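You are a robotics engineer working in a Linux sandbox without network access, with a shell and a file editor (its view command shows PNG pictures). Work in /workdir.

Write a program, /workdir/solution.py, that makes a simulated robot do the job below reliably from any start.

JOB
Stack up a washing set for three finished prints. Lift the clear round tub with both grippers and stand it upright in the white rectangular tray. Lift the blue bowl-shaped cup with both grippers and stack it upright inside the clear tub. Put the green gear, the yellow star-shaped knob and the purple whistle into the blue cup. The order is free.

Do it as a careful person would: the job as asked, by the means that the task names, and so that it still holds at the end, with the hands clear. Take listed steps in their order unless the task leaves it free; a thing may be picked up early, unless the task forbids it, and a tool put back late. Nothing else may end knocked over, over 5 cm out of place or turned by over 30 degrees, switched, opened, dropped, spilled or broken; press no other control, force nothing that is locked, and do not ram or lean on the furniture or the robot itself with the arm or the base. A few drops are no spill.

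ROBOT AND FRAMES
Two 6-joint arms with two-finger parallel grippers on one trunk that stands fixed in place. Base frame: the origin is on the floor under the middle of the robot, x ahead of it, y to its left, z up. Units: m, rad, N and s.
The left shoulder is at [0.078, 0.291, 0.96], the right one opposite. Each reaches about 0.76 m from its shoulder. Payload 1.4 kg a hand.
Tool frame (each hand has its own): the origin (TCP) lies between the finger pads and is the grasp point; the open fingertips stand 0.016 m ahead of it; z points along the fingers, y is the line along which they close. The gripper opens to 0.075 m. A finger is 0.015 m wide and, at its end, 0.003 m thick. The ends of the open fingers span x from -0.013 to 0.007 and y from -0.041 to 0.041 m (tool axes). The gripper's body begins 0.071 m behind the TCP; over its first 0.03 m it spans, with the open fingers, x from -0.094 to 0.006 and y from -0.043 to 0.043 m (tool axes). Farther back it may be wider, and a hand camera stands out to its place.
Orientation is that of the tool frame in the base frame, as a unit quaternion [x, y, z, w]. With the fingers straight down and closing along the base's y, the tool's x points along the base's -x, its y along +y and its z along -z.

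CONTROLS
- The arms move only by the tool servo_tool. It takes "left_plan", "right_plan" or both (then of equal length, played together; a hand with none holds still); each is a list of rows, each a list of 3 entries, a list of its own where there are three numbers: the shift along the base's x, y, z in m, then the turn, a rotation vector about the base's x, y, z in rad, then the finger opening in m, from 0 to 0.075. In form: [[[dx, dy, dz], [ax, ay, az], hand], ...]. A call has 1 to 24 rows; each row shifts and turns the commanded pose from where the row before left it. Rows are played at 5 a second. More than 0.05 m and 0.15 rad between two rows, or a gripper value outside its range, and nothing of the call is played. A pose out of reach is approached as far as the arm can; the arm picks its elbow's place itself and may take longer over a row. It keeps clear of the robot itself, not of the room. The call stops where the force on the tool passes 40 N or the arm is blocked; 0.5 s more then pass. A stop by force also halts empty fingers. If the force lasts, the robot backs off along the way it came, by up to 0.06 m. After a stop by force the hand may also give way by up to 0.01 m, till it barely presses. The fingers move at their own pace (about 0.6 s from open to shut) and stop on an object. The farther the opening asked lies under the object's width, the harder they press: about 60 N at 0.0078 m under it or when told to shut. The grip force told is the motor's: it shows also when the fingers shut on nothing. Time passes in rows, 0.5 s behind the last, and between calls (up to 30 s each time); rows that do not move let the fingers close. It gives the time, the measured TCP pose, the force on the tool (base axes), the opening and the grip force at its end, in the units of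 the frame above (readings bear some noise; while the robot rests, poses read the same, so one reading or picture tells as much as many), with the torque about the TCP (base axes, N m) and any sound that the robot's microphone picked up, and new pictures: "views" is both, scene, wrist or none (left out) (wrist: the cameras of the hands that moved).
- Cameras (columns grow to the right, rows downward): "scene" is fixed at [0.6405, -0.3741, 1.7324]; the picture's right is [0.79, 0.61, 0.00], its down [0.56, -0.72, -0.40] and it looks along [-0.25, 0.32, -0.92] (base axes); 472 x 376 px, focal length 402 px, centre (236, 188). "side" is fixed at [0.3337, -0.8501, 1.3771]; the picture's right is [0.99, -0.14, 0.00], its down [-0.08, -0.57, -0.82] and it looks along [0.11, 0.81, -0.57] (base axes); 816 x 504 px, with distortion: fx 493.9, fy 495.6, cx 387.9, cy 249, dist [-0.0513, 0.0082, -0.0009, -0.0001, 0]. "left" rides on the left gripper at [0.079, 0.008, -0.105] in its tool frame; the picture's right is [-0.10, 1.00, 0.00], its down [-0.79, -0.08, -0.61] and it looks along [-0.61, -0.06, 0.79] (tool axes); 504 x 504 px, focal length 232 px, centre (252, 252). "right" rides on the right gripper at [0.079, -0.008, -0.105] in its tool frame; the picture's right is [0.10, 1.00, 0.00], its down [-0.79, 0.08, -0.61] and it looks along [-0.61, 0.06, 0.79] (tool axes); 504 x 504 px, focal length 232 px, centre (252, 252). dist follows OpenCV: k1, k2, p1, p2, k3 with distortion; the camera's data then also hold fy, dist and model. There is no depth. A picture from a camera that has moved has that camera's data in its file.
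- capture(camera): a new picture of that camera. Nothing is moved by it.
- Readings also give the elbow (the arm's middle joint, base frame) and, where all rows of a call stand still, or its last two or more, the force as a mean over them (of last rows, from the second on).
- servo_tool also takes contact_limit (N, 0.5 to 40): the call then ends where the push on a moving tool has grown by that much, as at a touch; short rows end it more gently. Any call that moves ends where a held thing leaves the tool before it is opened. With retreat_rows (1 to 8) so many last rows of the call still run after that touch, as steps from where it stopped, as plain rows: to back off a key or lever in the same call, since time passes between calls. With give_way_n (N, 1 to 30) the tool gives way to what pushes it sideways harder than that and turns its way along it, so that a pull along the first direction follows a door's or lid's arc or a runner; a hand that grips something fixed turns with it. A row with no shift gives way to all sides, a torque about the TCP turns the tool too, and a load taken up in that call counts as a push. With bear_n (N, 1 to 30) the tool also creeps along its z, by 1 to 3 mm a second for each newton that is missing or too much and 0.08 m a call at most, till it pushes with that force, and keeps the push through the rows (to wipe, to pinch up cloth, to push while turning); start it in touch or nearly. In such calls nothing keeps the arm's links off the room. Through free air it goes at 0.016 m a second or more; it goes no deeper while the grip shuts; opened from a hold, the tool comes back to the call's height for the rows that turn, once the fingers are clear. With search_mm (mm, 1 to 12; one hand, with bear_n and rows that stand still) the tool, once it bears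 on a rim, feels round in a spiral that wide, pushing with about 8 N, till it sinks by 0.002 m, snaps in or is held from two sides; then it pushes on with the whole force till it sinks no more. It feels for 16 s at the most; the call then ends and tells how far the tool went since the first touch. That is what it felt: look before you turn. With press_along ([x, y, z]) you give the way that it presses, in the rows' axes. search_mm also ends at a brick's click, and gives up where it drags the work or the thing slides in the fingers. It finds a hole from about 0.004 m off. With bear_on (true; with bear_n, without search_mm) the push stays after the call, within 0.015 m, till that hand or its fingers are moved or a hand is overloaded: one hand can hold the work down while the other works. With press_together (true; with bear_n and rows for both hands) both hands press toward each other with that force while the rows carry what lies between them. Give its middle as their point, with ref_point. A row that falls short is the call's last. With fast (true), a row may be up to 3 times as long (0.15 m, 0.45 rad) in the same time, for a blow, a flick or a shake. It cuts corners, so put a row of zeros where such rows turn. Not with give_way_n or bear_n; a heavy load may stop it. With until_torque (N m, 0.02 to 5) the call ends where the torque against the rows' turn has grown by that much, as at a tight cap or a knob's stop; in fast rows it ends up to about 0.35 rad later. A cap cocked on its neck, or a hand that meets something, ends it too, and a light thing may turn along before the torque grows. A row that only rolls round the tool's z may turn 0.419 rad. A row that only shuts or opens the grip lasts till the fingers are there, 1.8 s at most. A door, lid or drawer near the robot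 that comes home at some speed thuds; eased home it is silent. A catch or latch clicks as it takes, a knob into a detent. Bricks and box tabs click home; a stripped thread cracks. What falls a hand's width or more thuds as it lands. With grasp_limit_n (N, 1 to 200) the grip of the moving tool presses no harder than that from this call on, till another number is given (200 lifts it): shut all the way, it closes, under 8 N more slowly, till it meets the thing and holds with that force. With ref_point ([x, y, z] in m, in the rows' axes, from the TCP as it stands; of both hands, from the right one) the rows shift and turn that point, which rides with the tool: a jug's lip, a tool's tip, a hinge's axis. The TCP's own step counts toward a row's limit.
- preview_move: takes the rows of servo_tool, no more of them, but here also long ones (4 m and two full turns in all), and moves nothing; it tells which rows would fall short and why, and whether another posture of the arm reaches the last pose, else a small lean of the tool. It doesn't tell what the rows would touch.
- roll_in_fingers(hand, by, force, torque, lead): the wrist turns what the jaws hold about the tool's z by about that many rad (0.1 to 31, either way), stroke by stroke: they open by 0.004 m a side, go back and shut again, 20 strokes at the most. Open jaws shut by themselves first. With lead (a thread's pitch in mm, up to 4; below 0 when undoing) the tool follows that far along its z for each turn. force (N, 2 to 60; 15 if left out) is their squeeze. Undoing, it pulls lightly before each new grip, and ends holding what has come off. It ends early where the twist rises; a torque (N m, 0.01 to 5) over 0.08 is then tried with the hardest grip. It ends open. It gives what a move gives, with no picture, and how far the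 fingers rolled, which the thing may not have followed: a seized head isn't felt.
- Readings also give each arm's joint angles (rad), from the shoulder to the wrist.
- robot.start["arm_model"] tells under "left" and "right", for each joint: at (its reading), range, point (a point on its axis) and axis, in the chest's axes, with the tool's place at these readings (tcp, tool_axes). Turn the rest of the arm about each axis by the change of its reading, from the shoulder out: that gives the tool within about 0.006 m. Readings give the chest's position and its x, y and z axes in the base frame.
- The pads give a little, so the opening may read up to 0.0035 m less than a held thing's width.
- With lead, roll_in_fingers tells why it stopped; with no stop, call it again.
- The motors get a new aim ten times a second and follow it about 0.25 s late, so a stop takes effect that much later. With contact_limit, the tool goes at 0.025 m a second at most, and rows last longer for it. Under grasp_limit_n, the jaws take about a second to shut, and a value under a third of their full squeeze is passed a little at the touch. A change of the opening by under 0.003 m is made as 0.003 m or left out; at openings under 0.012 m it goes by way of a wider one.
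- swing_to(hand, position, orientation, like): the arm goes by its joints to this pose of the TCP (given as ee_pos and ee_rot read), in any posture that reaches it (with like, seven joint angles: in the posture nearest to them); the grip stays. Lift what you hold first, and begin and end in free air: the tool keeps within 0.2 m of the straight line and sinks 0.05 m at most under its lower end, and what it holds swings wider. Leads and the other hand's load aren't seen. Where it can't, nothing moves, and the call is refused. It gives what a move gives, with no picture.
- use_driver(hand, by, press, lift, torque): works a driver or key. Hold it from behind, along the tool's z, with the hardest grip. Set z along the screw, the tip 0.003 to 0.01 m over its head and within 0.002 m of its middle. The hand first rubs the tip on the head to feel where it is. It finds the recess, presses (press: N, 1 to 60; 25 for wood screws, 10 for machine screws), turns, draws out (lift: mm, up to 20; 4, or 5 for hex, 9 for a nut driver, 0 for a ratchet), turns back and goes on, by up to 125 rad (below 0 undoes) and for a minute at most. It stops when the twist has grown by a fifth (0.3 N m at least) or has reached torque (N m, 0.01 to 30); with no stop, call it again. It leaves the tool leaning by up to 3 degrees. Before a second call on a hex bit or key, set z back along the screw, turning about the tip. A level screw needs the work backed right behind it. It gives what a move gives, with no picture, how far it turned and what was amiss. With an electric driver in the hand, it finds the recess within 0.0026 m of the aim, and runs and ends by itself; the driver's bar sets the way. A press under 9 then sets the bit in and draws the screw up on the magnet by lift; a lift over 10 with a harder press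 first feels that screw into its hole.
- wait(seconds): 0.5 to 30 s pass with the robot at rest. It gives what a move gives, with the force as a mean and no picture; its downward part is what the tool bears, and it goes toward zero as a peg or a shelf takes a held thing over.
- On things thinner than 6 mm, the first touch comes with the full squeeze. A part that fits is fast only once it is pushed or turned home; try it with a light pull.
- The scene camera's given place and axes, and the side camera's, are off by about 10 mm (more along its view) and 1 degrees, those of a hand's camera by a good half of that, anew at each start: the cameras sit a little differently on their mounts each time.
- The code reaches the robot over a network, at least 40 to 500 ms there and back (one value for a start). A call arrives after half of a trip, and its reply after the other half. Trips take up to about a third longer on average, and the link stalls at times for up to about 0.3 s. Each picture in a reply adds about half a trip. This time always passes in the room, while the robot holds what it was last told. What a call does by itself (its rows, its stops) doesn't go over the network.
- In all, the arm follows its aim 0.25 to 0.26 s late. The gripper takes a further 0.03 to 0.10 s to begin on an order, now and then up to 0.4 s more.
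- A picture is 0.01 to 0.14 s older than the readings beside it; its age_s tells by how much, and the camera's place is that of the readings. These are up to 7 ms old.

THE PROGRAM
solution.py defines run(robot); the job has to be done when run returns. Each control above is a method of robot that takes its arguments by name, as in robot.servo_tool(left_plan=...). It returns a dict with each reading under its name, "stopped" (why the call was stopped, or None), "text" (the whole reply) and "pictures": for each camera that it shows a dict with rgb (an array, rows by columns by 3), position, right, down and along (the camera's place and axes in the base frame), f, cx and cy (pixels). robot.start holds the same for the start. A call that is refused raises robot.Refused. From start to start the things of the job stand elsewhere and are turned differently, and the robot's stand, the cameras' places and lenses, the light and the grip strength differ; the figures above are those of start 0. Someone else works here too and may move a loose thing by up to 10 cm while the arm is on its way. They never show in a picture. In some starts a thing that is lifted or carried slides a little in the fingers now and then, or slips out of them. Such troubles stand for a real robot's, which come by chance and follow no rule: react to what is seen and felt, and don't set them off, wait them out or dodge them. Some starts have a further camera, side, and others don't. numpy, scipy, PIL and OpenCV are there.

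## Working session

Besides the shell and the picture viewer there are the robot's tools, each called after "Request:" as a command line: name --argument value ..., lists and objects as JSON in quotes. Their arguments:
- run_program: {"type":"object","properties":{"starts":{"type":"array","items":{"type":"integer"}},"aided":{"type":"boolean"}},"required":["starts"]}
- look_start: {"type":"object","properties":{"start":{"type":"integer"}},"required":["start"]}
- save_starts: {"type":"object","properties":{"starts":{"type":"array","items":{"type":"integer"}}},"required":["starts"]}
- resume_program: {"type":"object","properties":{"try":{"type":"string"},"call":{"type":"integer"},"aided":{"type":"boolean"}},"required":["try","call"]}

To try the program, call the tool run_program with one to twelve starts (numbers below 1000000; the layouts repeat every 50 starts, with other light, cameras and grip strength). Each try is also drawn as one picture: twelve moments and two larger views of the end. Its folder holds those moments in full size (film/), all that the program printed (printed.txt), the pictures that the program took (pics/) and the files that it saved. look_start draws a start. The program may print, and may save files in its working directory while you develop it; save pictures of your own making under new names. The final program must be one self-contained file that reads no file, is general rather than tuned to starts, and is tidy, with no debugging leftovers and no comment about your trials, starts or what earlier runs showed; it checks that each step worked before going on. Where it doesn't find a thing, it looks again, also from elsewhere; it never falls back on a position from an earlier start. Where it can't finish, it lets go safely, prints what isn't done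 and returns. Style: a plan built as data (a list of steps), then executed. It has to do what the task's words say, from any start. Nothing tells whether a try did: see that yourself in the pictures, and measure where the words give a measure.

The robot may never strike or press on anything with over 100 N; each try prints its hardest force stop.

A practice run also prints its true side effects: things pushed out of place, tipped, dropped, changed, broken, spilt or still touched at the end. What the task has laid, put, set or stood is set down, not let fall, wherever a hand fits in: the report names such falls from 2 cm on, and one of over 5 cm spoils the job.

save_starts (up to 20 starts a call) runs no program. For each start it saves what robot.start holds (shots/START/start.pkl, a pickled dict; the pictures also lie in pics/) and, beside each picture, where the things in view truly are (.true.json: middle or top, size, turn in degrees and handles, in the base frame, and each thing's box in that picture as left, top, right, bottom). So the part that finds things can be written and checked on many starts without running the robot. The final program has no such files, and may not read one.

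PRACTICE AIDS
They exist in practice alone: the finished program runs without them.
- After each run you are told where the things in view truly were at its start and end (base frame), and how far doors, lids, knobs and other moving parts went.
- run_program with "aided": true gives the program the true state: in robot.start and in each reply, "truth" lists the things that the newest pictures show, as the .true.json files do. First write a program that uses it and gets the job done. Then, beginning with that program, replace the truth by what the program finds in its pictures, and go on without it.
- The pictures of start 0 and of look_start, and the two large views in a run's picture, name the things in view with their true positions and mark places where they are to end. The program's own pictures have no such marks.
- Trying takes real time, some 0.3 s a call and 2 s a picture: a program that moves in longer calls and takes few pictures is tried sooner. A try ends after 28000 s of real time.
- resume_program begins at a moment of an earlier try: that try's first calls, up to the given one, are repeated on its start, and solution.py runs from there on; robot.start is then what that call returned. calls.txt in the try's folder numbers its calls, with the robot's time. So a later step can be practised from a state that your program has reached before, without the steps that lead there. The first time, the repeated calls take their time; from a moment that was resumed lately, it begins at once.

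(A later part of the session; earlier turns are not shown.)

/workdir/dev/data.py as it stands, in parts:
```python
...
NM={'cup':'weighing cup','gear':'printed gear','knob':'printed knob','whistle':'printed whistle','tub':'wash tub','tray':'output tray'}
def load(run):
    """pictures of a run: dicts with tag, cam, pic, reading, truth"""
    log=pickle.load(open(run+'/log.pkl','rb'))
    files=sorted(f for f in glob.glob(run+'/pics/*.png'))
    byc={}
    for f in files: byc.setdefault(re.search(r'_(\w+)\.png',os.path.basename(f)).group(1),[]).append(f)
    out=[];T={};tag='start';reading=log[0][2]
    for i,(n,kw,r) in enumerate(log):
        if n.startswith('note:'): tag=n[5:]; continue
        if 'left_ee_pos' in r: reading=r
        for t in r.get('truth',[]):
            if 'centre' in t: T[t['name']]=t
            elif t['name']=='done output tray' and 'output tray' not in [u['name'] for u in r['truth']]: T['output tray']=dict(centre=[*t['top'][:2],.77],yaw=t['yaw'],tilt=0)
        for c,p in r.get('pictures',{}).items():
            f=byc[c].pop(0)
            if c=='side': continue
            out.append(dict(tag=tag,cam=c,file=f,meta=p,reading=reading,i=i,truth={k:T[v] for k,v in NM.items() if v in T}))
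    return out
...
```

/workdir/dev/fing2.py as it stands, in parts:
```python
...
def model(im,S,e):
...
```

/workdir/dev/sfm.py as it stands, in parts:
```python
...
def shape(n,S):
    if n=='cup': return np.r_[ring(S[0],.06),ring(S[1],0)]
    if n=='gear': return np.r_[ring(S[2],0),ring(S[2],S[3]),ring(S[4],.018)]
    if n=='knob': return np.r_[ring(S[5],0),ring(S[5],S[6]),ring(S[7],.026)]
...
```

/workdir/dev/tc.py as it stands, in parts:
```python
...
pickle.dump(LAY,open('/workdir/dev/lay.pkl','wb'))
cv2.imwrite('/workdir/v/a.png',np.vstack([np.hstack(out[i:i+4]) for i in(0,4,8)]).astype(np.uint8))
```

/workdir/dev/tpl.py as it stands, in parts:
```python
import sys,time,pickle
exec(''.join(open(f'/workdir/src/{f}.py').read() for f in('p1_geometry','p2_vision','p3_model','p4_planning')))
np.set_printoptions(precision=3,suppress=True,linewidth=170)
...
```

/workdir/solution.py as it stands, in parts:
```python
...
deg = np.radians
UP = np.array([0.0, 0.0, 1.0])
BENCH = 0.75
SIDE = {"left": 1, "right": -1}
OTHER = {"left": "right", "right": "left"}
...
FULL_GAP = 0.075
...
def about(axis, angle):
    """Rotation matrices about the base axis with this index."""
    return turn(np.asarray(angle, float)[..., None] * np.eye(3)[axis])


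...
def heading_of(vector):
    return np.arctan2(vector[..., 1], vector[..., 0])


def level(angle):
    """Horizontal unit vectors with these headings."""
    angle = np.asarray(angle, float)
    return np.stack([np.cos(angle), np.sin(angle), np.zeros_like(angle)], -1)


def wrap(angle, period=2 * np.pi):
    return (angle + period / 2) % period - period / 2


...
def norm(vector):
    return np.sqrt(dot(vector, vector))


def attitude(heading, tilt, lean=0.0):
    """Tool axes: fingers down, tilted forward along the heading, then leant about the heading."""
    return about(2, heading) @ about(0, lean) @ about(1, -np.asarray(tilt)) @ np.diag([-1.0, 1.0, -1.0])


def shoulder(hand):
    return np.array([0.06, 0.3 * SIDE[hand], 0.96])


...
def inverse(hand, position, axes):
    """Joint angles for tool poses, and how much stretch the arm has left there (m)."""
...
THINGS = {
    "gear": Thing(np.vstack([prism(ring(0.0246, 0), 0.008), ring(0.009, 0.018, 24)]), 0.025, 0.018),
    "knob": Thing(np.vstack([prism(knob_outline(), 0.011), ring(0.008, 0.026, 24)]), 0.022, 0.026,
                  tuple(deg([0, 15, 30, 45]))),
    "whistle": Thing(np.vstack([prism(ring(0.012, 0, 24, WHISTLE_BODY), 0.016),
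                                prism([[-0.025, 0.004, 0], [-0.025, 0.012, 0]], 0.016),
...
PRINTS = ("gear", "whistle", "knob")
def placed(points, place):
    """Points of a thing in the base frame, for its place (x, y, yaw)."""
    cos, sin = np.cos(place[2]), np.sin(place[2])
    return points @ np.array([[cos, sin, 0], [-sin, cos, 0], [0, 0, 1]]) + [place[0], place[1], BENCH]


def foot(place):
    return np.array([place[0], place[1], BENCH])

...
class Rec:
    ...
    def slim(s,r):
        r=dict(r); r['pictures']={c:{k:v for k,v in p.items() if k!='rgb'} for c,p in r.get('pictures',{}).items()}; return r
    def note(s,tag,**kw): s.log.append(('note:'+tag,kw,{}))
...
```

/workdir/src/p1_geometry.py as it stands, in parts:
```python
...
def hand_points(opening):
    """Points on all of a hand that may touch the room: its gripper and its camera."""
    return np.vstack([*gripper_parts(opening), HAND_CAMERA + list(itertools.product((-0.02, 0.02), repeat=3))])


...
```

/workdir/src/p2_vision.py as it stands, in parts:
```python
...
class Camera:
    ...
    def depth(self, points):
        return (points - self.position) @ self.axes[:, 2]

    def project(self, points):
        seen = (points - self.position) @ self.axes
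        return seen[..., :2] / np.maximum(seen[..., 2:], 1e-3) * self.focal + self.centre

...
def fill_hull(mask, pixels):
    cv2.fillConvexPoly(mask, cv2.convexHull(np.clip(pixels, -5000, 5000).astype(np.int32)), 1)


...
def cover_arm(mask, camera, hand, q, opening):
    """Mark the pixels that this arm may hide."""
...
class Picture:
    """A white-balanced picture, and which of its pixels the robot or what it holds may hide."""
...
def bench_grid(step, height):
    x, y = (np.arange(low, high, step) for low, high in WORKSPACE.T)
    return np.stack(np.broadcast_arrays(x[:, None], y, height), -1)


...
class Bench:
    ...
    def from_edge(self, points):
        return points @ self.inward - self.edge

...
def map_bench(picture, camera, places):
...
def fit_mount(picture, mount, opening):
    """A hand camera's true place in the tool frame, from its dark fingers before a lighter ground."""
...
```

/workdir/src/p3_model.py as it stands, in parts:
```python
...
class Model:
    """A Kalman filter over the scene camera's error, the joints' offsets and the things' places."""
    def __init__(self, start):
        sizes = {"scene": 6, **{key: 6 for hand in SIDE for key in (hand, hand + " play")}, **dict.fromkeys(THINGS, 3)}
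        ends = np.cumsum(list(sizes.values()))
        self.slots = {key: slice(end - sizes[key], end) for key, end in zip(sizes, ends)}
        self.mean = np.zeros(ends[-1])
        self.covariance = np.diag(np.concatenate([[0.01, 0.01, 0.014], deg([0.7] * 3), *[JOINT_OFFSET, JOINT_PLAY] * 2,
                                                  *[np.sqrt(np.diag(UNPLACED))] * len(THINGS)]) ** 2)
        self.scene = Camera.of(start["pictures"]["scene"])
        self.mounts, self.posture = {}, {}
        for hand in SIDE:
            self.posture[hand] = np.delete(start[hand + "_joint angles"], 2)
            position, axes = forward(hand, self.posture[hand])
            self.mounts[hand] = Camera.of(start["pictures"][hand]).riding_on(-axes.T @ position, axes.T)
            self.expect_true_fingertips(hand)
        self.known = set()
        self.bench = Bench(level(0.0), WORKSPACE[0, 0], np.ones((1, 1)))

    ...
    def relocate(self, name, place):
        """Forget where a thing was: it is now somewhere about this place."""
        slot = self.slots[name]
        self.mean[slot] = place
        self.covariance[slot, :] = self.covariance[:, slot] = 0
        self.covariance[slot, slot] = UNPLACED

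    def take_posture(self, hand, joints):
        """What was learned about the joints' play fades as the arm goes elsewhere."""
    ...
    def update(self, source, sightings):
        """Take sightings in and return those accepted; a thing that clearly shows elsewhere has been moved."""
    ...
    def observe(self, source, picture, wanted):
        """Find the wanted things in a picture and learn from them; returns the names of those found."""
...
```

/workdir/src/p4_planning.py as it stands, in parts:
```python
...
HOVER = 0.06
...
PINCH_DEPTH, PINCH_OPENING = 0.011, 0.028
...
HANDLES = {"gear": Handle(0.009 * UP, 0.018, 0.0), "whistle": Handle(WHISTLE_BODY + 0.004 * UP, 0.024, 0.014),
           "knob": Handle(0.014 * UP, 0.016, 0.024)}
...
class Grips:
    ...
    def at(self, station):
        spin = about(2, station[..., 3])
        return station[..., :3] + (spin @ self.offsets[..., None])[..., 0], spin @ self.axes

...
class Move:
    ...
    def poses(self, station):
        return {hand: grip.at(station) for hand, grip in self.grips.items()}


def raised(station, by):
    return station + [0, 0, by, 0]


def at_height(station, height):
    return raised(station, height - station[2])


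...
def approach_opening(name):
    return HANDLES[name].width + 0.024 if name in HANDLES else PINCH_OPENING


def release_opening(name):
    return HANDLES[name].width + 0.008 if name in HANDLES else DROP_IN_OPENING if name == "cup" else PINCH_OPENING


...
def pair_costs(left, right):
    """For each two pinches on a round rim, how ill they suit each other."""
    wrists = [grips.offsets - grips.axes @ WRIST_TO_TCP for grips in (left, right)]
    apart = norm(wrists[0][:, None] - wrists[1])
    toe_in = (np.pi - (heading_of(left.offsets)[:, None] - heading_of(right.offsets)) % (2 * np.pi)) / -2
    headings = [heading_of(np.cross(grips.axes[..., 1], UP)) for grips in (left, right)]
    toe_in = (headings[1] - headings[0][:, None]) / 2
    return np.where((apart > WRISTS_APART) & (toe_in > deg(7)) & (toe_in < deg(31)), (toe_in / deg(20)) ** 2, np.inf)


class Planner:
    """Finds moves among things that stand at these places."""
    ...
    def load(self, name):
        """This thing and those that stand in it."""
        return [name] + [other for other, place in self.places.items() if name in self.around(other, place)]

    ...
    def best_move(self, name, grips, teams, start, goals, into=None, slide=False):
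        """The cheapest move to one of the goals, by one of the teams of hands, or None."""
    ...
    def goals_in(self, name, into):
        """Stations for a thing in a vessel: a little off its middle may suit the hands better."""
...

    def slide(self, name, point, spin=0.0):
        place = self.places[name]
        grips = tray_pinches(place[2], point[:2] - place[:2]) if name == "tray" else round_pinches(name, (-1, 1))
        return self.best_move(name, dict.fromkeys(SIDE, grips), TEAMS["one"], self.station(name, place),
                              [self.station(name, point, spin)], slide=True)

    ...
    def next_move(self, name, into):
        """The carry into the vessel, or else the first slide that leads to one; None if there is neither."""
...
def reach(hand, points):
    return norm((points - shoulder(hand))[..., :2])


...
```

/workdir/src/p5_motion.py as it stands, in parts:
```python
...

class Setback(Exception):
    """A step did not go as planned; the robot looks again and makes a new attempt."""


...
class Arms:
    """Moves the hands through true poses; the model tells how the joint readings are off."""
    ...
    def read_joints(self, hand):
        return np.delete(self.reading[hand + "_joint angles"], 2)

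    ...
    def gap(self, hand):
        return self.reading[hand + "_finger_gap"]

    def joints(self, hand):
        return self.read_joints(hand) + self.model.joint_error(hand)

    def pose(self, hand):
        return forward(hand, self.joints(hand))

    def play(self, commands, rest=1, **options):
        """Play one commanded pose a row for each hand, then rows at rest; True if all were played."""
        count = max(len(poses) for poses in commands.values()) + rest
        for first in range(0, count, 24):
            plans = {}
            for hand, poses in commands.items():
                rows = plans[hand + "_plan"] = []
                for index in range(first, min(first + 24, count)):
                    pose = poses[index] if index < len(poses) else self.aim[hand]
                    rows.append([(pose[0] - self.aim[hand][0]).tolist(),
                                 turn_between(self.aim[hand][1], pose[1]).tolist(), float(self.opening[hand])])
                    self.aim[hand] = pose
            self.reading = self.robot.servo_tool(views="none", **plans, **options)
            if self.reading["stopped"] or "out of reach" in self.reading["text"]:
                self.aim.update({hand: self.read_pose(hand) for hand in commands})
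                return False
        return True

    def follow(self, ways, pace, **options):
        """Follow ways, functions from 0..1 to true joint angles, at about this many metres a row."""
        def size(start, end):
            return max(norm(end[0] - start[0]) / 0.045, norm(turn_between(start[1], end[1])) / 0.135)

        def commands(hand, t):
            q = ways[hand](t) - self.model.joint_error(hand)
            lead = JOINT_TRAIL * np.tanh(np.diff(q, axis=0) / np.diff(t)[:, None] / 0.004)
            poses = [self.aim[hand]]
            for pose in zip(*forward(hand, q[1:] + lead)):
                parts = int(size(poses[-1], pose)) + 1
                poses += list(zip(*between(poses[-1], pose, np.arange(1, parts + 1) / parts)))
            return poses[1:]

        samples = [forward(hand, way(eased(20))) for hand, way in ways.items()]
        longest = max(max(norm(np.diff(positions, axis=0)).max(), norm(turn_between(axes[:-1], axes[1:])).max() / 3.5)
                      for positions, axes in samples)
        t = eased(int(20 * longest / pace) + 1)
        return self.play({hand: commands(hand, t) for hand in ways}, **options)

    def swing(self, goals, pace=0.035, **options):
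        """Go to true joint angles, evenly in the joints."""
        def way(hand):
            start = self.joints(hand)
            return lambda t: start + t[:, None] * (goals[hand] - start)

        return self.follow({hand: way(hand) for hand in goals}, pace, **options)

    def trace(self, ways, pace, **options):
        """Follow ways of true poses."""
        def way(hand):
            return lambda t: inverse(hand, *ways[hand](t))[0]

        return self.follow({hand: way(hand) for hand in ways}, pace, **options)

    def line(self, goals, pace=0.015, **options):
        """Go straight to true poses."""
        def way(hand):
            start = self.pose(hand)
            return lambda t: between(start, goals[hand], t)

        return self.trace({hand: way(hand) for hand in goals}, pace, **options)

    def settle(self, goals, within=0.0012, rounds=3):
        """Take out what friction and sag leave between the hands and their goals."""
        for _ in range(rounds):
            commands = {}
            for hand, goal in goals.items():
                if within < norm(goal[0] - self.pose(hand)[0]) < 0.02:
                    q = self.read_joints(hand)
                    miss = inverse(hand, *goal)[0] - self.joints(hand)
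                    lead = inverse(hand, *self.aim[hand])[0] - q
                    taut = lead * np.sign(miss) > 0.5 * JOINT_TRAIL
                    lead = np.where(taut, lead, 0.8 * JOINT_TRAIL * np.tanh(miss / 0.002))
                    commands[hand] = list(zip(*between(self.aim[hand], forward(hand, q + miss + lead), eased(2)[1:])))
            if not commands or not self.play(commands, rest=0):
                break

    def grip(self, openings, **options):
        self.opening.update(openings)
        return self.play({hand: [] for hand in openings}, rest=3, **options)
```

```bash
cd /workdir && python3 - <<'EOF'
p='/workdir/src/p4_planning.py'; s=open(p).read()
s=s.replace('''    toe_in = (np.pi - (heading_of(left.offsets)[:, None] - heading_of(right.offsets)) % (2 * np.pi)) / -2
''','')
s=s.replace('''    def slide(self, name, point, spin=0.0):''','''    def onward(self, move, station):
        """A new end for a carry that has got to this station: in its vessel, or else on a free spot of the bench."""
        def to(goals, into):
            return self.best_move(move.name, {hand: grip[None] for hand, grip in move.grips.items()},
                                  [tuple(move.grips)], station, goals, into)

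        spots = bench_grid(0.02, BENCH).reshape(-1, 3)
        room = self.room(spots, self.load(move.name)) - THINGS[move.name].radius
        spots = spots[(room > 0.015) & (self.model.bench.from_edge(spots) > THINGS[move.name].radius + 0.025)]
        spots = spots[np.argsort(norm(spots - station[:3]))[:12]]
        return (move.into and to(self.goals_in(move.name, move.into), move.into)
                or to([np.r_[spot, spin] for spot in spots for spin in (0, station[3])], None))

    def slide(self, name, point, spin=0.0):''')
open(p,'w').write(s)

p='/workdir/src/p5_motion.py'; s=open(p).read()
s=s.replace('''then rows at rest; True if all were played."""''','''then rows at rest."""''')
s=s.replace('''                return False
        return True
''','''                raise Setback(self.reading["stopped"] or "a pose was out of reach")
''')
s=s.replace("return self.play({hand: commands","self.play({hand: commands").replace("return self.follow(","self.follow(").replace("return self.trace(","self.trace(").replace("return self.play({hand: []","self.play({hand: []")
s=s.replace('''            if not commands or not self.play(commands, rest=0):
                break
''','''            if not commands:
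                break
            self.play(commands, rest=0)
''').replace("within=0.0012","within=0.0022")
s=s.replace('''    def settle(self''','''    def travel(self, goals):
        """Go to true poses by a way over all that stands on the bench."""
        self.rise(goals)
        over = {hand: self.aloft(hand, goal) for hand, goal in goals.items()}
        self.swing({hand: inverse(hand, *pose)[0] for hand, pose in over.items()})
        lower = {hand: goal for hand, goal in goals.items() if norm(goal[0] - over[hand][0]) > 0.002}
        if lower:
            self.line(lower, pace=0.025)

    def rise(self, hands):
        over = {hand: self.aloft(hand, self.pose(hand)) for hand in hands}
        higher = {hand: pose for hand, pose in over.items() if pose[0][2] > self.pose(hand)[0][2] + 0.01}
        if higher:
            self.line(higher, pace=0.025)

    def aloft(self, hand, pose):
        """The pose over this one in which the hand is clear of all things, drawn back if the arm is too short."""
        position, axes = pose
        position = position + UP * max(0, TRAVEL_HEIGHT - (position + hand_points(FULL_GAP) @ axes.T)[:, 2].min())
        slack = inverse(hand, position, axes)[1]
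        return position - level(heading_of(position - shoulder(hand))) * max(0, 0.018 - slack), axes

    def settle(self''')
s=s.replace('''

class Setback''','''TRAVEL_HEIGHT = BENCH + 0.12


class Setback''',1)
s=s.replace('''back by
TRAVEL''','''back by
TRAVEL''')
open(p,'w').write(s)
EOF
head -12 src/p5_motion.py
cat > src/p6_job.py <<'EOF'
# ---------------------------------------------------------------- looking and handling

PARKED = {hand: (np.array([0.25, 0.33 * side, 1.0]), attitude(0.0, 0.0)) for hand, side in SIDE.items()}
CALIBRATION_VIEWS = [(hand, np.array([x, y * side, BENCH]))
                     for hand, side in SIDE.items() for x, y in ((0.5, 0.14), (0.44, -0.05))]
SEARCH_VIEWS = [(hand, np.array([x, y * side, BENCH]))
                for hand, side in SIDE.items() for x, y in ((0.45, 0.38), (0.56, 0.22), (0.5, 0.03))]
SQUEEZE = {"tray": 45, "tub": 30, "cup": 25, **dict.fromkeys(PRINTS, 25)}


class Job:
    """The robot's skills, and what it knows about the state of the work."""

    def __init__(self, robot):
        self.robot = robot
        self.model = Model(robot.start)
        self.arms = Arms(robot, self.model)
        self.ready = False
        self.stowed = set()  # prints that lie in the cup
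        self.lost = set(THINGS)
        self.tray_home = None
        self.hidden_at = {}

    @property
    def planner(self):
        return Planner(self.model, {name: self.model.place(name) for name in self.model.known - self.stowed})

    # -- looking

    def picture(self, source, held=None):
        """A new picture; held are points on what the hands carry."""
        rgb = self.robot.capture(camera=source)["pictures"][source]["rgb"]
        for hand in SIDE:
            self.model.take_posture(hand, self.arms.read_joints(hand))
        camera, hidden = self.model.camera(source), np.zeros(rgb.shape[:2], np.uint8)
        for hand in SIDE:
            cover_arm(hidden, camera, hand, self.arms.joints(hand), self.arms.gap(hand))
        if held is not None:
            fill_hull(hidden, camera.project(held))
        return Picture(rgb, hidden)

    def look(self, source):
        return self.model.observe(source, self.picture(source), set(THINGS) - self.stowed)

    def look_from_above(self, hand, point):
        away = point - shoulder(hand)
        position = shoulder(hand) + level(heading_of(away)) * min(reach(hand, point), 0.5)
        self.arms.travel({hand: (position, attitude(heading_of(away), deg(20)))})
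        return self.look(hand)

    def park(self):
        away = {hand: pose for hand, pose in PARKED.items() if norm(self.arms.pose(hand)[0] - pose[0]) > 0.04}
        if away:
            self.arms.travel(away)

    def survey(self, views=()):
        """Find all things from the scene camera, and look for those that it misses with the hands' cameras."""
        self.park()
        picture = self.picture("scene")
        self.lost = set(THINGS) - self.stowed
        self.lost -= self.model.observe("scene", picture, self.lost)
        last_seen = [foot(self.model.place(name)) for name in self.lost & self.model.known]
        nearby = [(min(SIDE, key=lambda hand: reach(hand, point)), point) for point in last_seen]
        for count, (hand, point) in enumerate([*views, *nearby, *SEARCH_VIEWS]):
            if count >= len(views) and not self.lost:
                break
            if norm(self.arms.pose(OTHER[hand])[0] - PARKED[OTHER[hand]][0]) > 0.04:
                self.park()
            self.lost -= self.look_from_above(hand, point)
        self.park()
        if not self.lost:
            self.model.bench = map_bench(picture, self.model.camera("scene"), self.planner.places)

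    def prepare(self):
        """Measure each hand's camera against its fingers, then the arms against the things on the bench."""
        unmeasured = set(SIDE)
        for tilt, height in ((70, 1.08), (100, 1.16)):
            self.arms.travel({hand: (np.array([0.47, 0.26 * SIDE[hand], height]), attitude(0.0, deg(tilt)))
                              for hand in SIDE})
            for hand in sorted(unmeasured):
                mount, quality = fit_mount(self.picture(hand), self.model.mounts[hand], self.arms.gap(hand))
                if quality > PLAUSIBLE:
                    self.model.mounts[hand] = mount
                    unmeasured.remove(hand)
            if not unmeasured:
                break
        self.arms.opening = dict.fromkeys(SIDE, PINCH_OPENING)
        self.survey(CALIBRATION_VIEWS)
        self.ready = True

    def confirm(self, name, move, station=None):
        """Look at a thing just before it is touched; the move has its own thing in hand at the station, if given."""
        held, wanted = None, set(THINGS) - self.stowed
        if station is not None:
            held = placed(THINGS[move.name].corners, self.model.place(move.name) * [0, 0, 1] + station[[0, 1, 3]])
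            held, wanted = held + (station[2] - BENCH) * UP, wanted - set(self.planner.load(move.name))
        found = set()
        for source in [*move.grips, "scene"]:
            if source != "scene" or name not in found:
                found |= self.model.observe(source, self.picture(source, held), wanted)
        place = self.model.place(name)
        if name not in found and norm((self.hidden_at.get(name, np.inf) - place)[:2]) > 0.015:
            self.hidden_at[name] = place
            raise Setback(f"the {name} does not show where it was")

    # -- handling

    def put(self, name, into):
        """Make one move toward having this thing in that vessel."""
        if self.lost & {name, into}:
            raise Setback("not found: " + ", ".join(self.lost & {name, into}))
        self.perform(self.planner.next_move(name, into))

    def return_tray(self):
        if "tray" in self.lost:
            raise Setback("not found: tray")
        spin = wrap(self.tray_home[2] - self.model.place("tray")[2], np.pi)
        self.perform(self.planner.slide("tray", self.tray_home, spin))

    def perform(self, move):
        if move is None:
            raise Setback("no way within the arms' reach is free")
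        move = self.approach(move)
        if move.name == "tray" and self.tray_home is None:
            self.tray_home = self.model.place("tray")
        try:
            self.arms.line(move.poses(move.start), pace=0.012)
            self.arms.settle(move.poses(move.start))
            self.arms.grip(dict.fromkeys(move.grips, 0.0), grasp_limit_n=SQUEEZE[move.name])
            self.check_hold(move)
            if move.height is None:
                self.slide(move)
            else:
                self.carry(move)
        finally:
            self.let_go(move)

    def approach(self, move):
        """Bring the open hands over the thing; returns the move as it fits what they see from there."""
        planned = self.model.place(move.name)
        self.arms.opening.update(dict.fromkeys(move.grips, approach_opening(move.name)))
        self.arms.travel(move.poses(raised(move.start, HOVER)))
        self.confirm(move.name, move)
        change = self.model.place(move.name) - planned
        change[2] = wrap(change[2], THINGS[move.name].period) if THINGS[move.name].period >= np.pi else 0
        if norm(change[:2]) > 0.02 or abs(change[2]) > deg(15):
            raise Setback(f"the {move.name} has moved")
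        move = replace(move, start=move.start + np.insert(change, 2, 0))
        self.arms.line(move.poses(raised(move.start, 0.6 * HOVER)), pace=0.01)
        return move

    def check_hold(self, move):
        least = 0.5 * HANDLES[move.name].width if move.name in PRINTS else 0.0008
        for hand in move.grips:
            if self.arms.gap(hand) < least:
                raise Setback(f"the {hand} hand does not hold the {move.name}")

    def shift(self, move, start, end, pace):
        """Take the thing in hand straight from one station to another."""
        def way(grip):
            return lambda t: grip.at(start + t[:, None] * (end - start))

        self.arms.trace({hand: way(grip) for hand, grip in move.grips.items()}, pace)
        self.check_hold(move)

    def record(self, move, station):
        """The thing, and all in it, has been taken to this station."""
        change = np.r_[station[:2] - self.model.place(move.name)[:2], station[3] - move.start[3]]
        for name in self.planner.load(move.name):
            self.model.relocate(name, self.model.place(name) + change)

    def slide(self, move):
        self.shift(move, raised(move.start, -0.002), raised(move.goal, -0.002), pace=0.01)
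        self.record(move, move.goal)

    def carry(self, move):
        station = at_height(move.start, move.height)
        self.shift(move, move.start, station, pace=0.012)
        self.arms.settle(move.poses(station), within=0.004)
        onward = move
        for _ in range(4):
            vessel, over = self.model.place(move.into), at_height(onward.goal, onward.height)
            self.shift(move, station, over, pace=0.018)
            station = over
            if not onward.into:
                break
            try:
                self.confirm(move.into, move, station)
            except Setback:
                onward = self.planner.onward(replace(move, into=None), station)
                continue
            change = self.model.place(move.into) - vessel
            if norm(change[:2]) < 0.015:
                onward = replace(onward, goal=onward.goal + [*change[:2], 0, 0])
                break
            onward = self.planner.onward(move, station)
        over = at_height(onward.goal, station[2] - 0.005)
        self.shift(move, station, over, pace=0.01)
        self.arms.settle(move.poses(over))
        self.shift(move, over, raised(onward.goal, -0.002), pace=0.01)
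        self.arms.settle(move.poses(raised(onward.goal, -0.002)), within=0.004, rounds=1)
        self.record(move, onward.goal)
        if move.name in PRINTS and onward.into:
            self.stowed.add(move.name)

    def let_go(self, move):
        self.arms.grip(dict.fromkeys(move.grips, release_opening(move.name)))
        self.arms.line({hand: (self.arms.pose(hand)[0] + 0.03 * UP, self.arms.pose(hand)[1]) for hand in move.grips},
                       pace=0.008)

    # -- what is done

    def holds(self, name, into):
        return name in self.stowed or (not self.lost & {name, into} and name in self.planner.load(into)[1:])

    def tray_is_home(self):
        if self.tray_home is None:
            return True
        change = self.model.place("tray") - self.tray_home
        return "tray" not in self.lost and norm(change[:2]) < 0.02 and abs(wrap(change[2], np.pi)) < deg(12)


# ---------------------------------------------------------------- the plan

@dataclass(frozen=True)
class Step:
    """A part of the job: a test of whether it is done, and a skill that is repeated until it is."""
    words: str
    done: callable
    skill: callable
    arguments: tuple = ()


PLAN = [
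    Step("calibrate and find the things", lambda job: job.ready, Job.prepare),
    Step("put the gear into the cup", Job.holds, Job.put, ("gear", "cup")),
    Step("put the whistle into the cup", Job.holds, Job.put, ("whistle", "cup")),
    Step("put the knob into the cup", Job.holds, Job.put, ("knob", "cup")),
    Step("stack the cup in the tub", Job.holds, Job.put, ("cup", "tub")),
    Step("stand the tub in the tray", Job.holds, Job.put, ("tub", "tray")),
    Step("slide the tray back to its place", Job.tray_is_home, Job.return_tray),
]
MOVES_PER_STEP = 7


def run(robot):
    job = Job(robot)
    moves_left = dict.fromkeys(PLAN, MOVES_PER_STEP)

    def undone():
        return [step for step in PLAN if not step.done(job, *step.arguments)]

    while step := next((step for step in undone() if moves_left[step]), None):
        moves_left[step] -= 1
        for action in (lambda: step.skill(job, *step.arguments), job.survey):
            try:
                action()
            except (Setback, robot.Refused) as reason:
                print(f"{step.words}: {reason}")
    print("Not done: " + "; ".join(step.words for step in undone()) if undone() else "The washing set is stacked.")
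EOF
cat > dev/rec.py <<'EOF'


# ---- dev only
import pickle, time as _time
np.set_printoptions(precision=3,suppress=True,linewidth=170)
class Rec:
    def __init__(s,robot): s.r=robot; s.start=robot.start; s.Refused=robot.Refused; s.log=[('start',{},s.slim(robot.start))]
    def slim(s,r):
        r=dict(r); r['pictures']={c:{k:v for k,v in p.items() if k!='rgb'} for c,p in r.get('pictures',{}).items()}; return r
    def note(s,tag,**kw): s.log.append(('note:'+tag,kw,{}))
    def __getattr__(s,n):
        def f(**kw):
            r=getattr(s.r,n)(**kw); s.log.append((n,kw,s.slim(r))); return r
        return f
def _desc(m):
    g=[]
    for h,G in m.grips.items():
        hd=heading_of(np.cross(G.axes[:,1],UP)); R=about(2,-hd)@G.axes
        g.append(f'{h[0]} h{np.degrees(hd):.0f} t{np.degrees(np.arcsin(R[0,2])):.0f} l{np.degrees(np.arcsin(R[2,1])):.0f}')
    return f"{'slide' if m.height is None else 'carry'} {m.name} {m.start[:2]}->{m.goal[:2]} z{(m.goal[2]-.75)*1000:.0f} T{np.degrees(m.goal[3]):.0f} {g} c{m.cost:.1f}"
_R=None
def _wrap(cls,name,before=None,after=None):
    f=getattr(cls,name)
    def g(s,*a,**k):
        if before: before(s,*a,**k)
        r=f(s,*a,**k)
        if after: after(s,r,*a,**k)
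        return r
    setattr(cls,name,g)
_wrap(Job,'perform',lambda s,m:m and _R.note('move',text=_desc(m),name=m.name))
_wrap(Job,'let_go',lambda s,m,*a:(_R.note('release',name=m.name,hands=list(m.grips)),_PEEK and _R.capture(camera='scene'),_PEEK and _R.note('peek')))
_wrap(Job,'survey',lambda s,*a:_R.note('survey'))
_wrap(Job,'confirm',lambda s,n,*a:_R.note('confirm',name=n))
_wrap(Model,'observe',None,lambda s,r,src,pic,w:_R.note('seen',src=src,found=sorted(r),wanted=sorted(w),places={n:s.place(n) for n in s.known},mean=s.mean.copy(),mounts={h:(m.position,m.axes) for h,m in s.mounts.items()},hidden=np.packbits(pic.hidden>0)))
_wrap(Setback,'__init__',lambda s,why:_R.note('setback',why=why))
_PEEK=False
_run=run
def run(robot):
    global _R,_PEEK
    _R=Rec(robot); t=_time.process_time(); _PEEK='truth' in robot.start
    try: _run(_R)
    finally:
        pickle.dump(_R.log,open('log.pkl','wb')); print('cpu %.0f'%(_time.process_time()-t))
EOF
cat > build.sh <<'EOF'
cd /workdir; cat src/p[1-6]_*.py > solution.py; [ "$1" = final ] || cat dev/rec.py >> solution.py; python3 -c "import solution" && wc -l solution.py
EOF
sh build.sh
```

```text
# ---------------------------------------------------------------- moving the arms

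JOINT_TRAIL = np.array([3.5, 13.0, 4.5, 3.5, 6.0, 6.0]) * 1e-3  # what friction holds each joint back by
TRAVEL_HEIGHT = BENCH + 0.12


class Setback(Exception):
    """A step did not go as planned; the robot looks again and makes a new attempt."""


def eased(count):
    """Fractions of a way that begin and end slowly."""
1499 solution.py
```

Request:
run_program --starts '[12]' --aided true

```text
start 12: the program ran to its end; ended at 701 s after 422 calls; force stops 0; side effects: none; picture: runs/011_start12/film.png
truly, at the start (base frame, m): wash tub middle [0.604, -0.121, 0.795], turned 106.0 degrees; done output tray top [0.528, -0.392, 0.753], turned 127.0 degrees; weighing cup middle [0.593, 0.121, 0.78], turned -30.0 degrees; wash tub top [0.604, -0.121, 0.752], turned 106.0 degrees; printed gear middle [0.427, 0.101, 0.759], turned -50.0 degrees; printed knob middle [0.424, -0.169, 0.763], turned -50.0 degrees; printed whistle middle [0.569, 0.011, 0.758], turned -36.0 degrees; output tray middle [0.528, -0.392, 0.77], turned 127.0 degrees
truly, at the end (base frame, m): wash tub middle [0.501, -0.35, 0.799], turned 103.0 degrees; done output tray top [0.521, -0.384, 0.753], turned 127.0 degrees; weighing cup middle [0.504, -0.354, 0.788], turned 3.0 degrees; wash tub top [0.501, -0.35, 0.756], turned 103.0 degrees; printed gear middle [0.508, -0.352, 0.771], turned -11.0 degrees; printed knob middle [0.509, -0.357, 0.809], turned -12.0 degrees; printed whistle middle [0.509, -0.356, 0.788], turned 3.0 degrees; output tray middle [0.521, -0.384, 0.77], turned 127.0 degrees
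truly, parts that move: hot air gun trigger slides from 0 (shut) to 6 (open) mm: -0 at the start, -0 to -0 on the way, -0 at the end; red roller wheel crush rib slides from 0 (shut) to 6 (open) mm: 0 at the start, 0 to 0 on the way, 0 at the end; white roller wheel crush rib slides from 0 (shut) to 6 (open) mm: 0 at the start, 0 to 0 on the way, 0 at the end; insert press power switch turns from -7 (shut) to 7 (open) degrees: -7 at the start, -7 to -7 on the way, -7 at the end; yellow housing pilot wall slides from 0 (shut) to 6 (open) mm: 0 at the start, 0 to 0 on the way, 0 at the end; filament dryer material dial turns from 0 (shut) to 120 (open) degrees: 0 at the start, 0 to 0 on the way, 0 at the end
stack the cup in the tub: not found: tub
stack the cup in the tub: not found: tub
stack the cup in the tub: not found: tub
stack the cup in the tub: not found: tub
stand the tub in the tray: not found: tub
stand the tub in the tray: not found: tub
stand the tub in the tray: not found: tub
stand the tub in the tray: not found: tub
stand the tub in the tray: not found: tub
Not done: stack the cup in the tub; stand the tub in the tray
cpu 17
```

View /workdir/runs/011_start12/film.png

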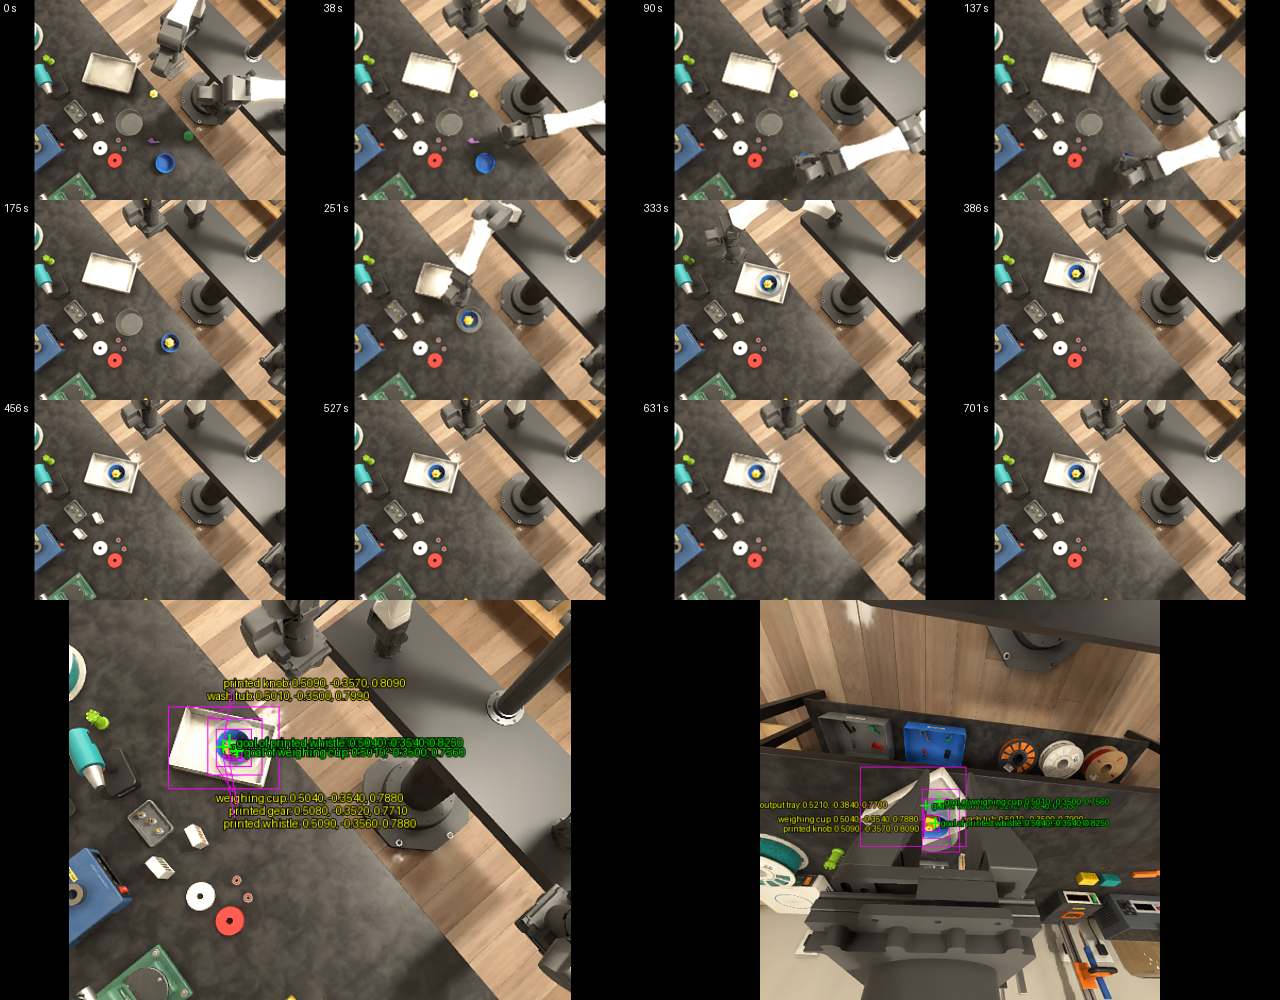

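```bash
cd /workdir && cat > dev/show.py <<'EOF'
import sys,glob,pickle,numpy as np
sys.path[:0]=['/workdir/dev']
from data import NM
np.set_printoptions(precision=3,suppress=True,linewidth=170)
def show(run,lvl):
    log=pickle.load(open(run+'/log.pkl','rb')); T={}; call=0; rd=None; inv={v:k for k,v in NM.items()}; pics=0
    print('==',run)
    for i,(n,kw,r) in enumerate(log):
        for t in r.get('truth',[]):
            if 'centre' in t and t['name'] in inv: T[inv[t['name']]]=t
        if 'left_ee_pos' in r: rd=r
        if not n.startswith('note') and n!='start': call+=1
        if n=='note:move': print(call,f"{rd['time_s']:.0f}s",kw['text'])
        if n=='note:setback': print(call,'  !!',kw['why'])
        if n=='note:release': rel=kw; gaps=[rd[h+'_finger_gap'] for h in kw['hands']]
        if n=='note:peek' and rel['name'] in T: t=T[rel['name']]; print(call,'     release at',t['centre'],'foot',round((t['foot_top_z'][0]-.75)*1000),'tilt',t['tilt'],'gap',gaps)
        if n=='note:confirm' and lvl>1: print(call,'   confirm',kw['name'])
        if n=='note:seen' and lvl>1:
            print(call,'      ',kw['src'],' '.join(f"{k[:3]}{np.round((kw['places'][k][:2]-T[k]['centre'][:2])*1000).astype(int) if k in T else ''}" for k in kw['found']),'MISS' if set(kw['wanted'])-set(kw['found']) else '',*sorted(set(kw['wanted'])-set(kw['found'])))
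if __name__=='__main__':
    for run in sorted(glob.glob(f'/workdir/runs/{sys.argv[1]}*'),key=lambda s:int(s.split('start')[-1])): show(run,int(sys.argv[2]) if sys.argv[2:] else 1)
EOF
python3 dev/show.py 011 2 | head -120; ls runs/011_start12/pics | head -40
```

```text
== /workdir/runs/011_start12
5        scene cup[-8  6] gea[-5  7] kno[-3 12] tra[-7 23] tub[-8 11] whi[-7  9] 
7        left cup[-1  0] gea[0 0] tra[-4 13] whi[-1  1] MISS knob tub
10        left cup[-2 -1] kno[0 0] tra[-4  9] whi[-2 -1] MISS gear tub
13        right gea[ 0 -1] tub[-3  0] whi[ 0 -1] MISS cup knob tray
16        right cup[-3 -2] gea[-3 -2] tub[-4 -2] whi[-2 -3] MISS knob tray
18        scene cup[-3 -2] gea[-2 -2] kno[-1 -2] tra[-4  5] tub[-4 -2] whi[-2 -3] 
18 32s carry gear [0.425 0.099]->[0.59  0.119] z3 T0 ['l h-20 t25 l0'] c0.1
20    confirm gear
21        left cup[-4 -3] gea[-3 -3] kno[-1 -2] tra[-3  6] whi[-2 -3] MISS tub
27    confirm cup
28        left cup[-2 -2] tub[-3 -2] whi[-1 -3] MISS knob tray
32      release at [0.596, 0.12, 0.763] foot 4 tilt 0 gap [0.016]
37        scene cup[ 1 -4] kno[ 0 -2] tra[-2  5] tub[-3 -2] whi[-1 -3] 
37 66s carry whistle [0.568 0.008]->[0.59  0.119] z26 T0 ['l h-30 t35 l0'] c1.8
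39    confirm whistle
40        left tra[-2  5] whi[-1 -3] MISS cup knob tub
48    confirm cup
49        left cup[ 1 -4] tra[-1  5] MISS knob tub
55      release at [0.588, 0.123, 0.78] foot 22 tilt 1 gap [0.0235]
60        scene cup[ 1 -4] kno[ 0 -2] tra[-2  5] tub[-2 -2] 
60 105s carry knob [ 0.424 -0.171]->[0.59  0.119] z27 T0 ['l h-50 t35 l0'] c0.5
63    confirm knob
64        left kno[-1 -2] tra[-2  5] MISS cup tub
71    confirm cup
72        left cup[ 0 -3] MISS tray tub
77      release at [0.595, 0.119, 0.801] foot 37 tilt 1 gap [0.017]
82        scene cup[ 0 -3] tra[-3  6] tub[-3 -1] 
82 146s slide cup [0.589 0.12 ]->[0.515 0.065] z0 T0 ['l h-90 t20 l7'] c0.0
84    confirm cup
85        left cup[-1 -3] MISS tray tub
93      release at [0.519, 0.068, 0.781] foot -1 tilt 2 gap [0.0037]
98        scene cup[-3 -2] tra[-2  6] tub[-3 -1] 
98 175s slide tub [ 0.601 -0.122]->[ 0.515 -0.07 ] z0 T0 ['r h-38 t25 l3'] c0.1
99    confirm tub
100        right tra[-3  6] tub[-4 -2] MISS cup
105      release at [0.522, -0.074, 0.796] foot 0 tilt 1 gap [0.004]
110        scene cup[-4 -2] tra[-3  6] tub[-4 -3] 
110 198s carry cup [0.513 0.067]->[ 0.524 -0.077] z18 T30 ['l h-45 t35 l-7', 'r h-30 t20 l12'] c9.4
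112    confirm cup
113        left cup[-3 -2] MISS tray tub
114        right cup[-4 -2] tra[-5  5] tub[-4 -3] 
120    confirm tub
121        left tra[-5  4] tub[-4 -3] 
122        right tub[-5 -4] MISS tray
128      release at [0.526, -0.073, 0.798] foot 16 tilt 2 gap [0.0043, 0.0035]
133        scene cup[-5 -4] tra[-6  4] tub[-5 -5] 
133 237s slide tray [ 0.522 -0.388]->[ 0.5  -0.31] z0 T0 ['r h37 t15 l0'] c0.0
135    confirm tray
136        right cup[-5 -3] tra[-9 -7] MISS tub
141      release at [0.509, -0.307, 0.77] foot 0 tilt 0 gap [0.0025]
146        scene cup[-5 -3] tra[-4  2] tub[-5 -5] 
146 259s carry tub [ 0.518 -0.076]->[ 0.484 -0.277] z3 T0 ['l h-30 t60 l-7', 'r h-15 t20 l3'] c3.4
148    confirm tub
149        left tra[-5  1] tub[-4 -5] MISS cup
150        right cup[-3 -3] tra[-5  0] tub[-4 -4] 
158    confirm tray
159        left  MISS tray
160        right  MISS tray
161        scene tra[-4  0] 
168      release at [0.489, -0.273, 0.8] foot 4 tilt 1 gap [0.0025, 0.0045]
174        scene cup[-3 -4] tra[-4  1] MISS tub
176        right cup[-4 -5] tra[-9 -6] MISS tub
179        left  MISS cup tray tub
182        left  MISS cup tray tub
185        left cup[-4 -5] MISS tray tub
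188        right cup[-5 -6] tra[-10  -9] tub[-8 -8] 
189 328s slide tray [ 0.499 -0.316]->[ 0.519 -0.399] z0 T0 ['r h36 t25 l0'] c0.2
191    confirm tray
192        right cup[-4 -5] MISS tray tub
193        scene cup[-4 -5] tra[-4  3] MISS tub
198      release at [0.521, -0.384, 0.77] foot 0 tilt 0 gap [0.0022]
203        scene cup[-4 -5] tra[-6  4] MISS tub
205        right cup[-5 -8] tra[-9 -8] MISS tub
208        left  MISS cup tray tub
211        left  MISS cup tray tub
214        left cup[-5 -8] MISS tray tub
217        right cup[-6 -9] tra[-12 -10] MISS tub
220        right tra[-12  -9] MISS cup tub
223        right  MISS cup tray tub
224   !! not found: tub
225        scene cup[-6 -8] tra[-8  2] MISS tub
227        right cup[-7 -8] tra[-11  -9] MISS tub
230        left  MISS cup tray tub
233        left  MISS cup tray tub
236        left cup[-7 -8] MISS tray tub
239        right cup[-7 -9] tra[-14 -10] MISS tub
242        right tra[-13  -9] MISS cup tub
245        right  MISS cup tray tub
246   !! not found: tub
247        scene cup[-7 -8] tra[-9  1] MISS tub
249        right cup[-7 -8] tra[-12  -9] MISS tub
252        left  MISS cup tray tub
255        left  MISS cup tray tub
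258        left cup[-7 -8] MISS tray tub
261        right cup[-8 -9] tra[-14 -10] MISS tub
264        right tra[-14 -10] MISS cup tub
267        right  MISS cup tray tub
268   !! not found: tub
269        scene cup[-8 -8] tra[-10   1] MISS tub
271        right cup[-8 -9] tra[-12  -9] MISS tub
274        left  MISS cup tray tub
277        left  MISS cup tray tub
280        left cup[-8 -9] MISS tray tub
283        right cup[-9 -9] tra[-15 -10] MISS tub
286        right tra[-15 -10] MISS cup tub
289        right  MISS cup tray tub
290   !! not found: tub
291        scene cup[-9 -9] tra[-11   0] MISS tub
293        right cup[-9 -9] tra[-13  -9] MISS tub
296        left  MISS cup tray tub
299        left  MISS cup tray tub
302        left cup[-9 -9] MISS tray tub
305        right cup[-9 -9] tra[-16 -10] MISS tub
308        right tra[-15 -10] MISS cup tub
311        right  MISS cup tray tub
312   !! not found: tub
313        scene cup[-9 -9] tra[-11   0] MISS tub
315        right cup[-10  -9] tra[-14 -10] MISS tub
318        left  MISS cup tray tub
000_left.json
000_left.png
000_right.json
000_right.png
000_scene.json
000_scene.png
000_side.json
000_side.png
002_left.json
002_left.png
003_right.json
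003_right.png
006_scene.json
006_scene.png
008_left.json
008_left.png
012_left.json
012_left.png
016_right.json
016_right.png
020_right.json
020_right.png
023_scene.json
023_scene.png
027_left.json
027_left.png
036_left.json
036_left.png
041_scene.json
041_scene.png
047_scene.json
047_scene.png
051_left.json
051_left.png
062_left.json
062_left.png
070_scene.json
070_scene.png
076_scene.json
076_scene.png
```

```bash
cd /workdir && cat > dev/rp.py <<'EOF'
import sys,glob,pickle,re,os,time
sys.path[:0]=['/workdir/dev']
from data import NM
exec(''.join(open(f'/workdir/src/{f}.py').read() for f in('p1_geometry','p2_vision','p3_model','p4_planning')))
np.set_printoptions(precision=1,suppress=True,linewidth=170)
def runs(pat): return sorted([r for p in pat.split(',') for r in glob.glob(f'/workdir/runs/{p}*')],key=lambda s:(s.split('/')[-1][:3],int(s.split('start')[-1])))
def events(run):
    """looks and records of a run, with the state logged after each look"""
    log=pickle.load(open(run+'/log.pkl','rb')); byc={}
    for f in sorted(glob.glob(run+'/pics/*.png')): byc.setdefault(re.search(r'_(\w+)\.png',os.path.basename(f)).group(1),[]).append(f)
    T={};call=0;last={};inv={v:k for k,v in NM.items()};tag='';out=[]
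    for n,kw,r in log:
        if 'left_ee_pos' in r: rd=r
        for t in r.get('truth',[]):
            if 'centre' in t and t['name'] in inv: T[inv[t['name']]]=t
        if not n.startswith('note') and n!='start': call+=1
        for c in r.get('pictures',{}): last[c]=byc[c].pop(0)
        if n=='note:survey': tag='survey'
        if n=='note:confirm': tag='confirm '+kw['name']
        if n=='note:record': out.append(dict(kind='record',**kw))
        if n=='note:seen': out.append(dict(kind='seen',call=call,tag=tag,file=last[kw['src']],reading=rd,truth=dict(T),**kw))
    return log[0][2],out
def picture(e):
    rgb=cv2.imread(e['file'])[:,:,::-1].copy(); P=Picture(rgb,np.zeros(rgb.shape[:2],np.uint8))
    P.hidden=np.unpackbits(e['hidden'])[:rgb.shape[0]*rgb.shape[1]].reshape(rgb.shape[:2]).astype(np.float32); return P
def logged(start,e):
    M=Model(start); M.mean=e['mean'].copy(); M.known=set(e['places'])
    for h in SIDE: M.posture[h]=np.delete(e['reading'][h+'_joint angles'],2); M.mounts[h]=replace(M.mounts[h],position=e['mounts'][h][0],axes=e['mounts'][h][1])
    return M
def draw(M,e,P,seen,k=2,dots=True):
    v=P.rgb[:,:,::-1].copy(); v[P.hidden>0]=v[P.hidden>0]*.8+[0,0,30]; v=cv2.resize(np.clip(v,0,255).astype(np.uint8),None,fx=k,fy=k,interpolation=cv2.INTER_CUBIC); c=M.camera(e['src'])
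    for n in (set(e['wanted'])&M.known if dots else []):
        pts=RIMS[n].points if n in('tub','tray') else THINGS[n].corners[::2]
        for u in c.project(placed(pts,M.place(n))): 
            if abs(u).max()<2000: cv2.circle(v,tuple(((u+.5)*k).astype(int).tolist()),1,(0,255,0) if n in seen else (0,0,255),-1)
    return v
def sheet(ims,cols,f='/workdir/v/a.png'):
    h,w=max(i.shape[0] for i in ims),max(i.shape[1] for i in ims); S=np.zeros((h*-(-len(ims)//cols),w*cols,3),np.uint8)
    for j,i in enumerate(ims): S[j//cols*h:j//cols*h+i.shape[0],j%cols*w:j%cols*w+i.shape[1]]=i
    cv2.imwrite(f,S)
def zoom(M,e,P,name,seen,size=480,dots=True,span=2.6):
    c=M.camera(e['src']); p=foot(M.place(name))+THINGS[name].height/2*UP; r=max(THINGS[name].radius,.04)*span*c.focal/max(c.depth(p),.05)
    k=int(np.clip(round(size/r),1,8)); v=draw(M,e,P,seen,k,dots); u=np.clip(c.project(p),0,P.rgb.shape[1::-1])*k
    v=cv2.getRectSubPix(v,(size,size),(float(u[0]),float(u[1]))); cv2.putText(v,f"{e['call']} {e['src']} {e['tag']}",(3,15),0,.5,(0,255,255),1); return v
if __name__=='__main__':
    ims=[]
    for a in sys.argv[1:]:
        pat,name,*calls=a.split(':'); start,E=events(runs(pat)[0])
        for cl in calls:
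            e=[e for e in E if e.get('call')==int(cl.strip('n'))][0]; M=logged(start,e); P=picture(e)
            ims.append(zoom(M,e,P,name,e['found'],dots='n' not in cl) if name!='all' else draw(M,e,P,e['found'],1))
    sheet(ims,min(4,len(ims)))
EOF
python3 dev/rp.py 011:tub:174n:176n:188n:192n 011:tray:133:136:176:160 011:tub:7:21:113:149
```

```text
(no output)
```

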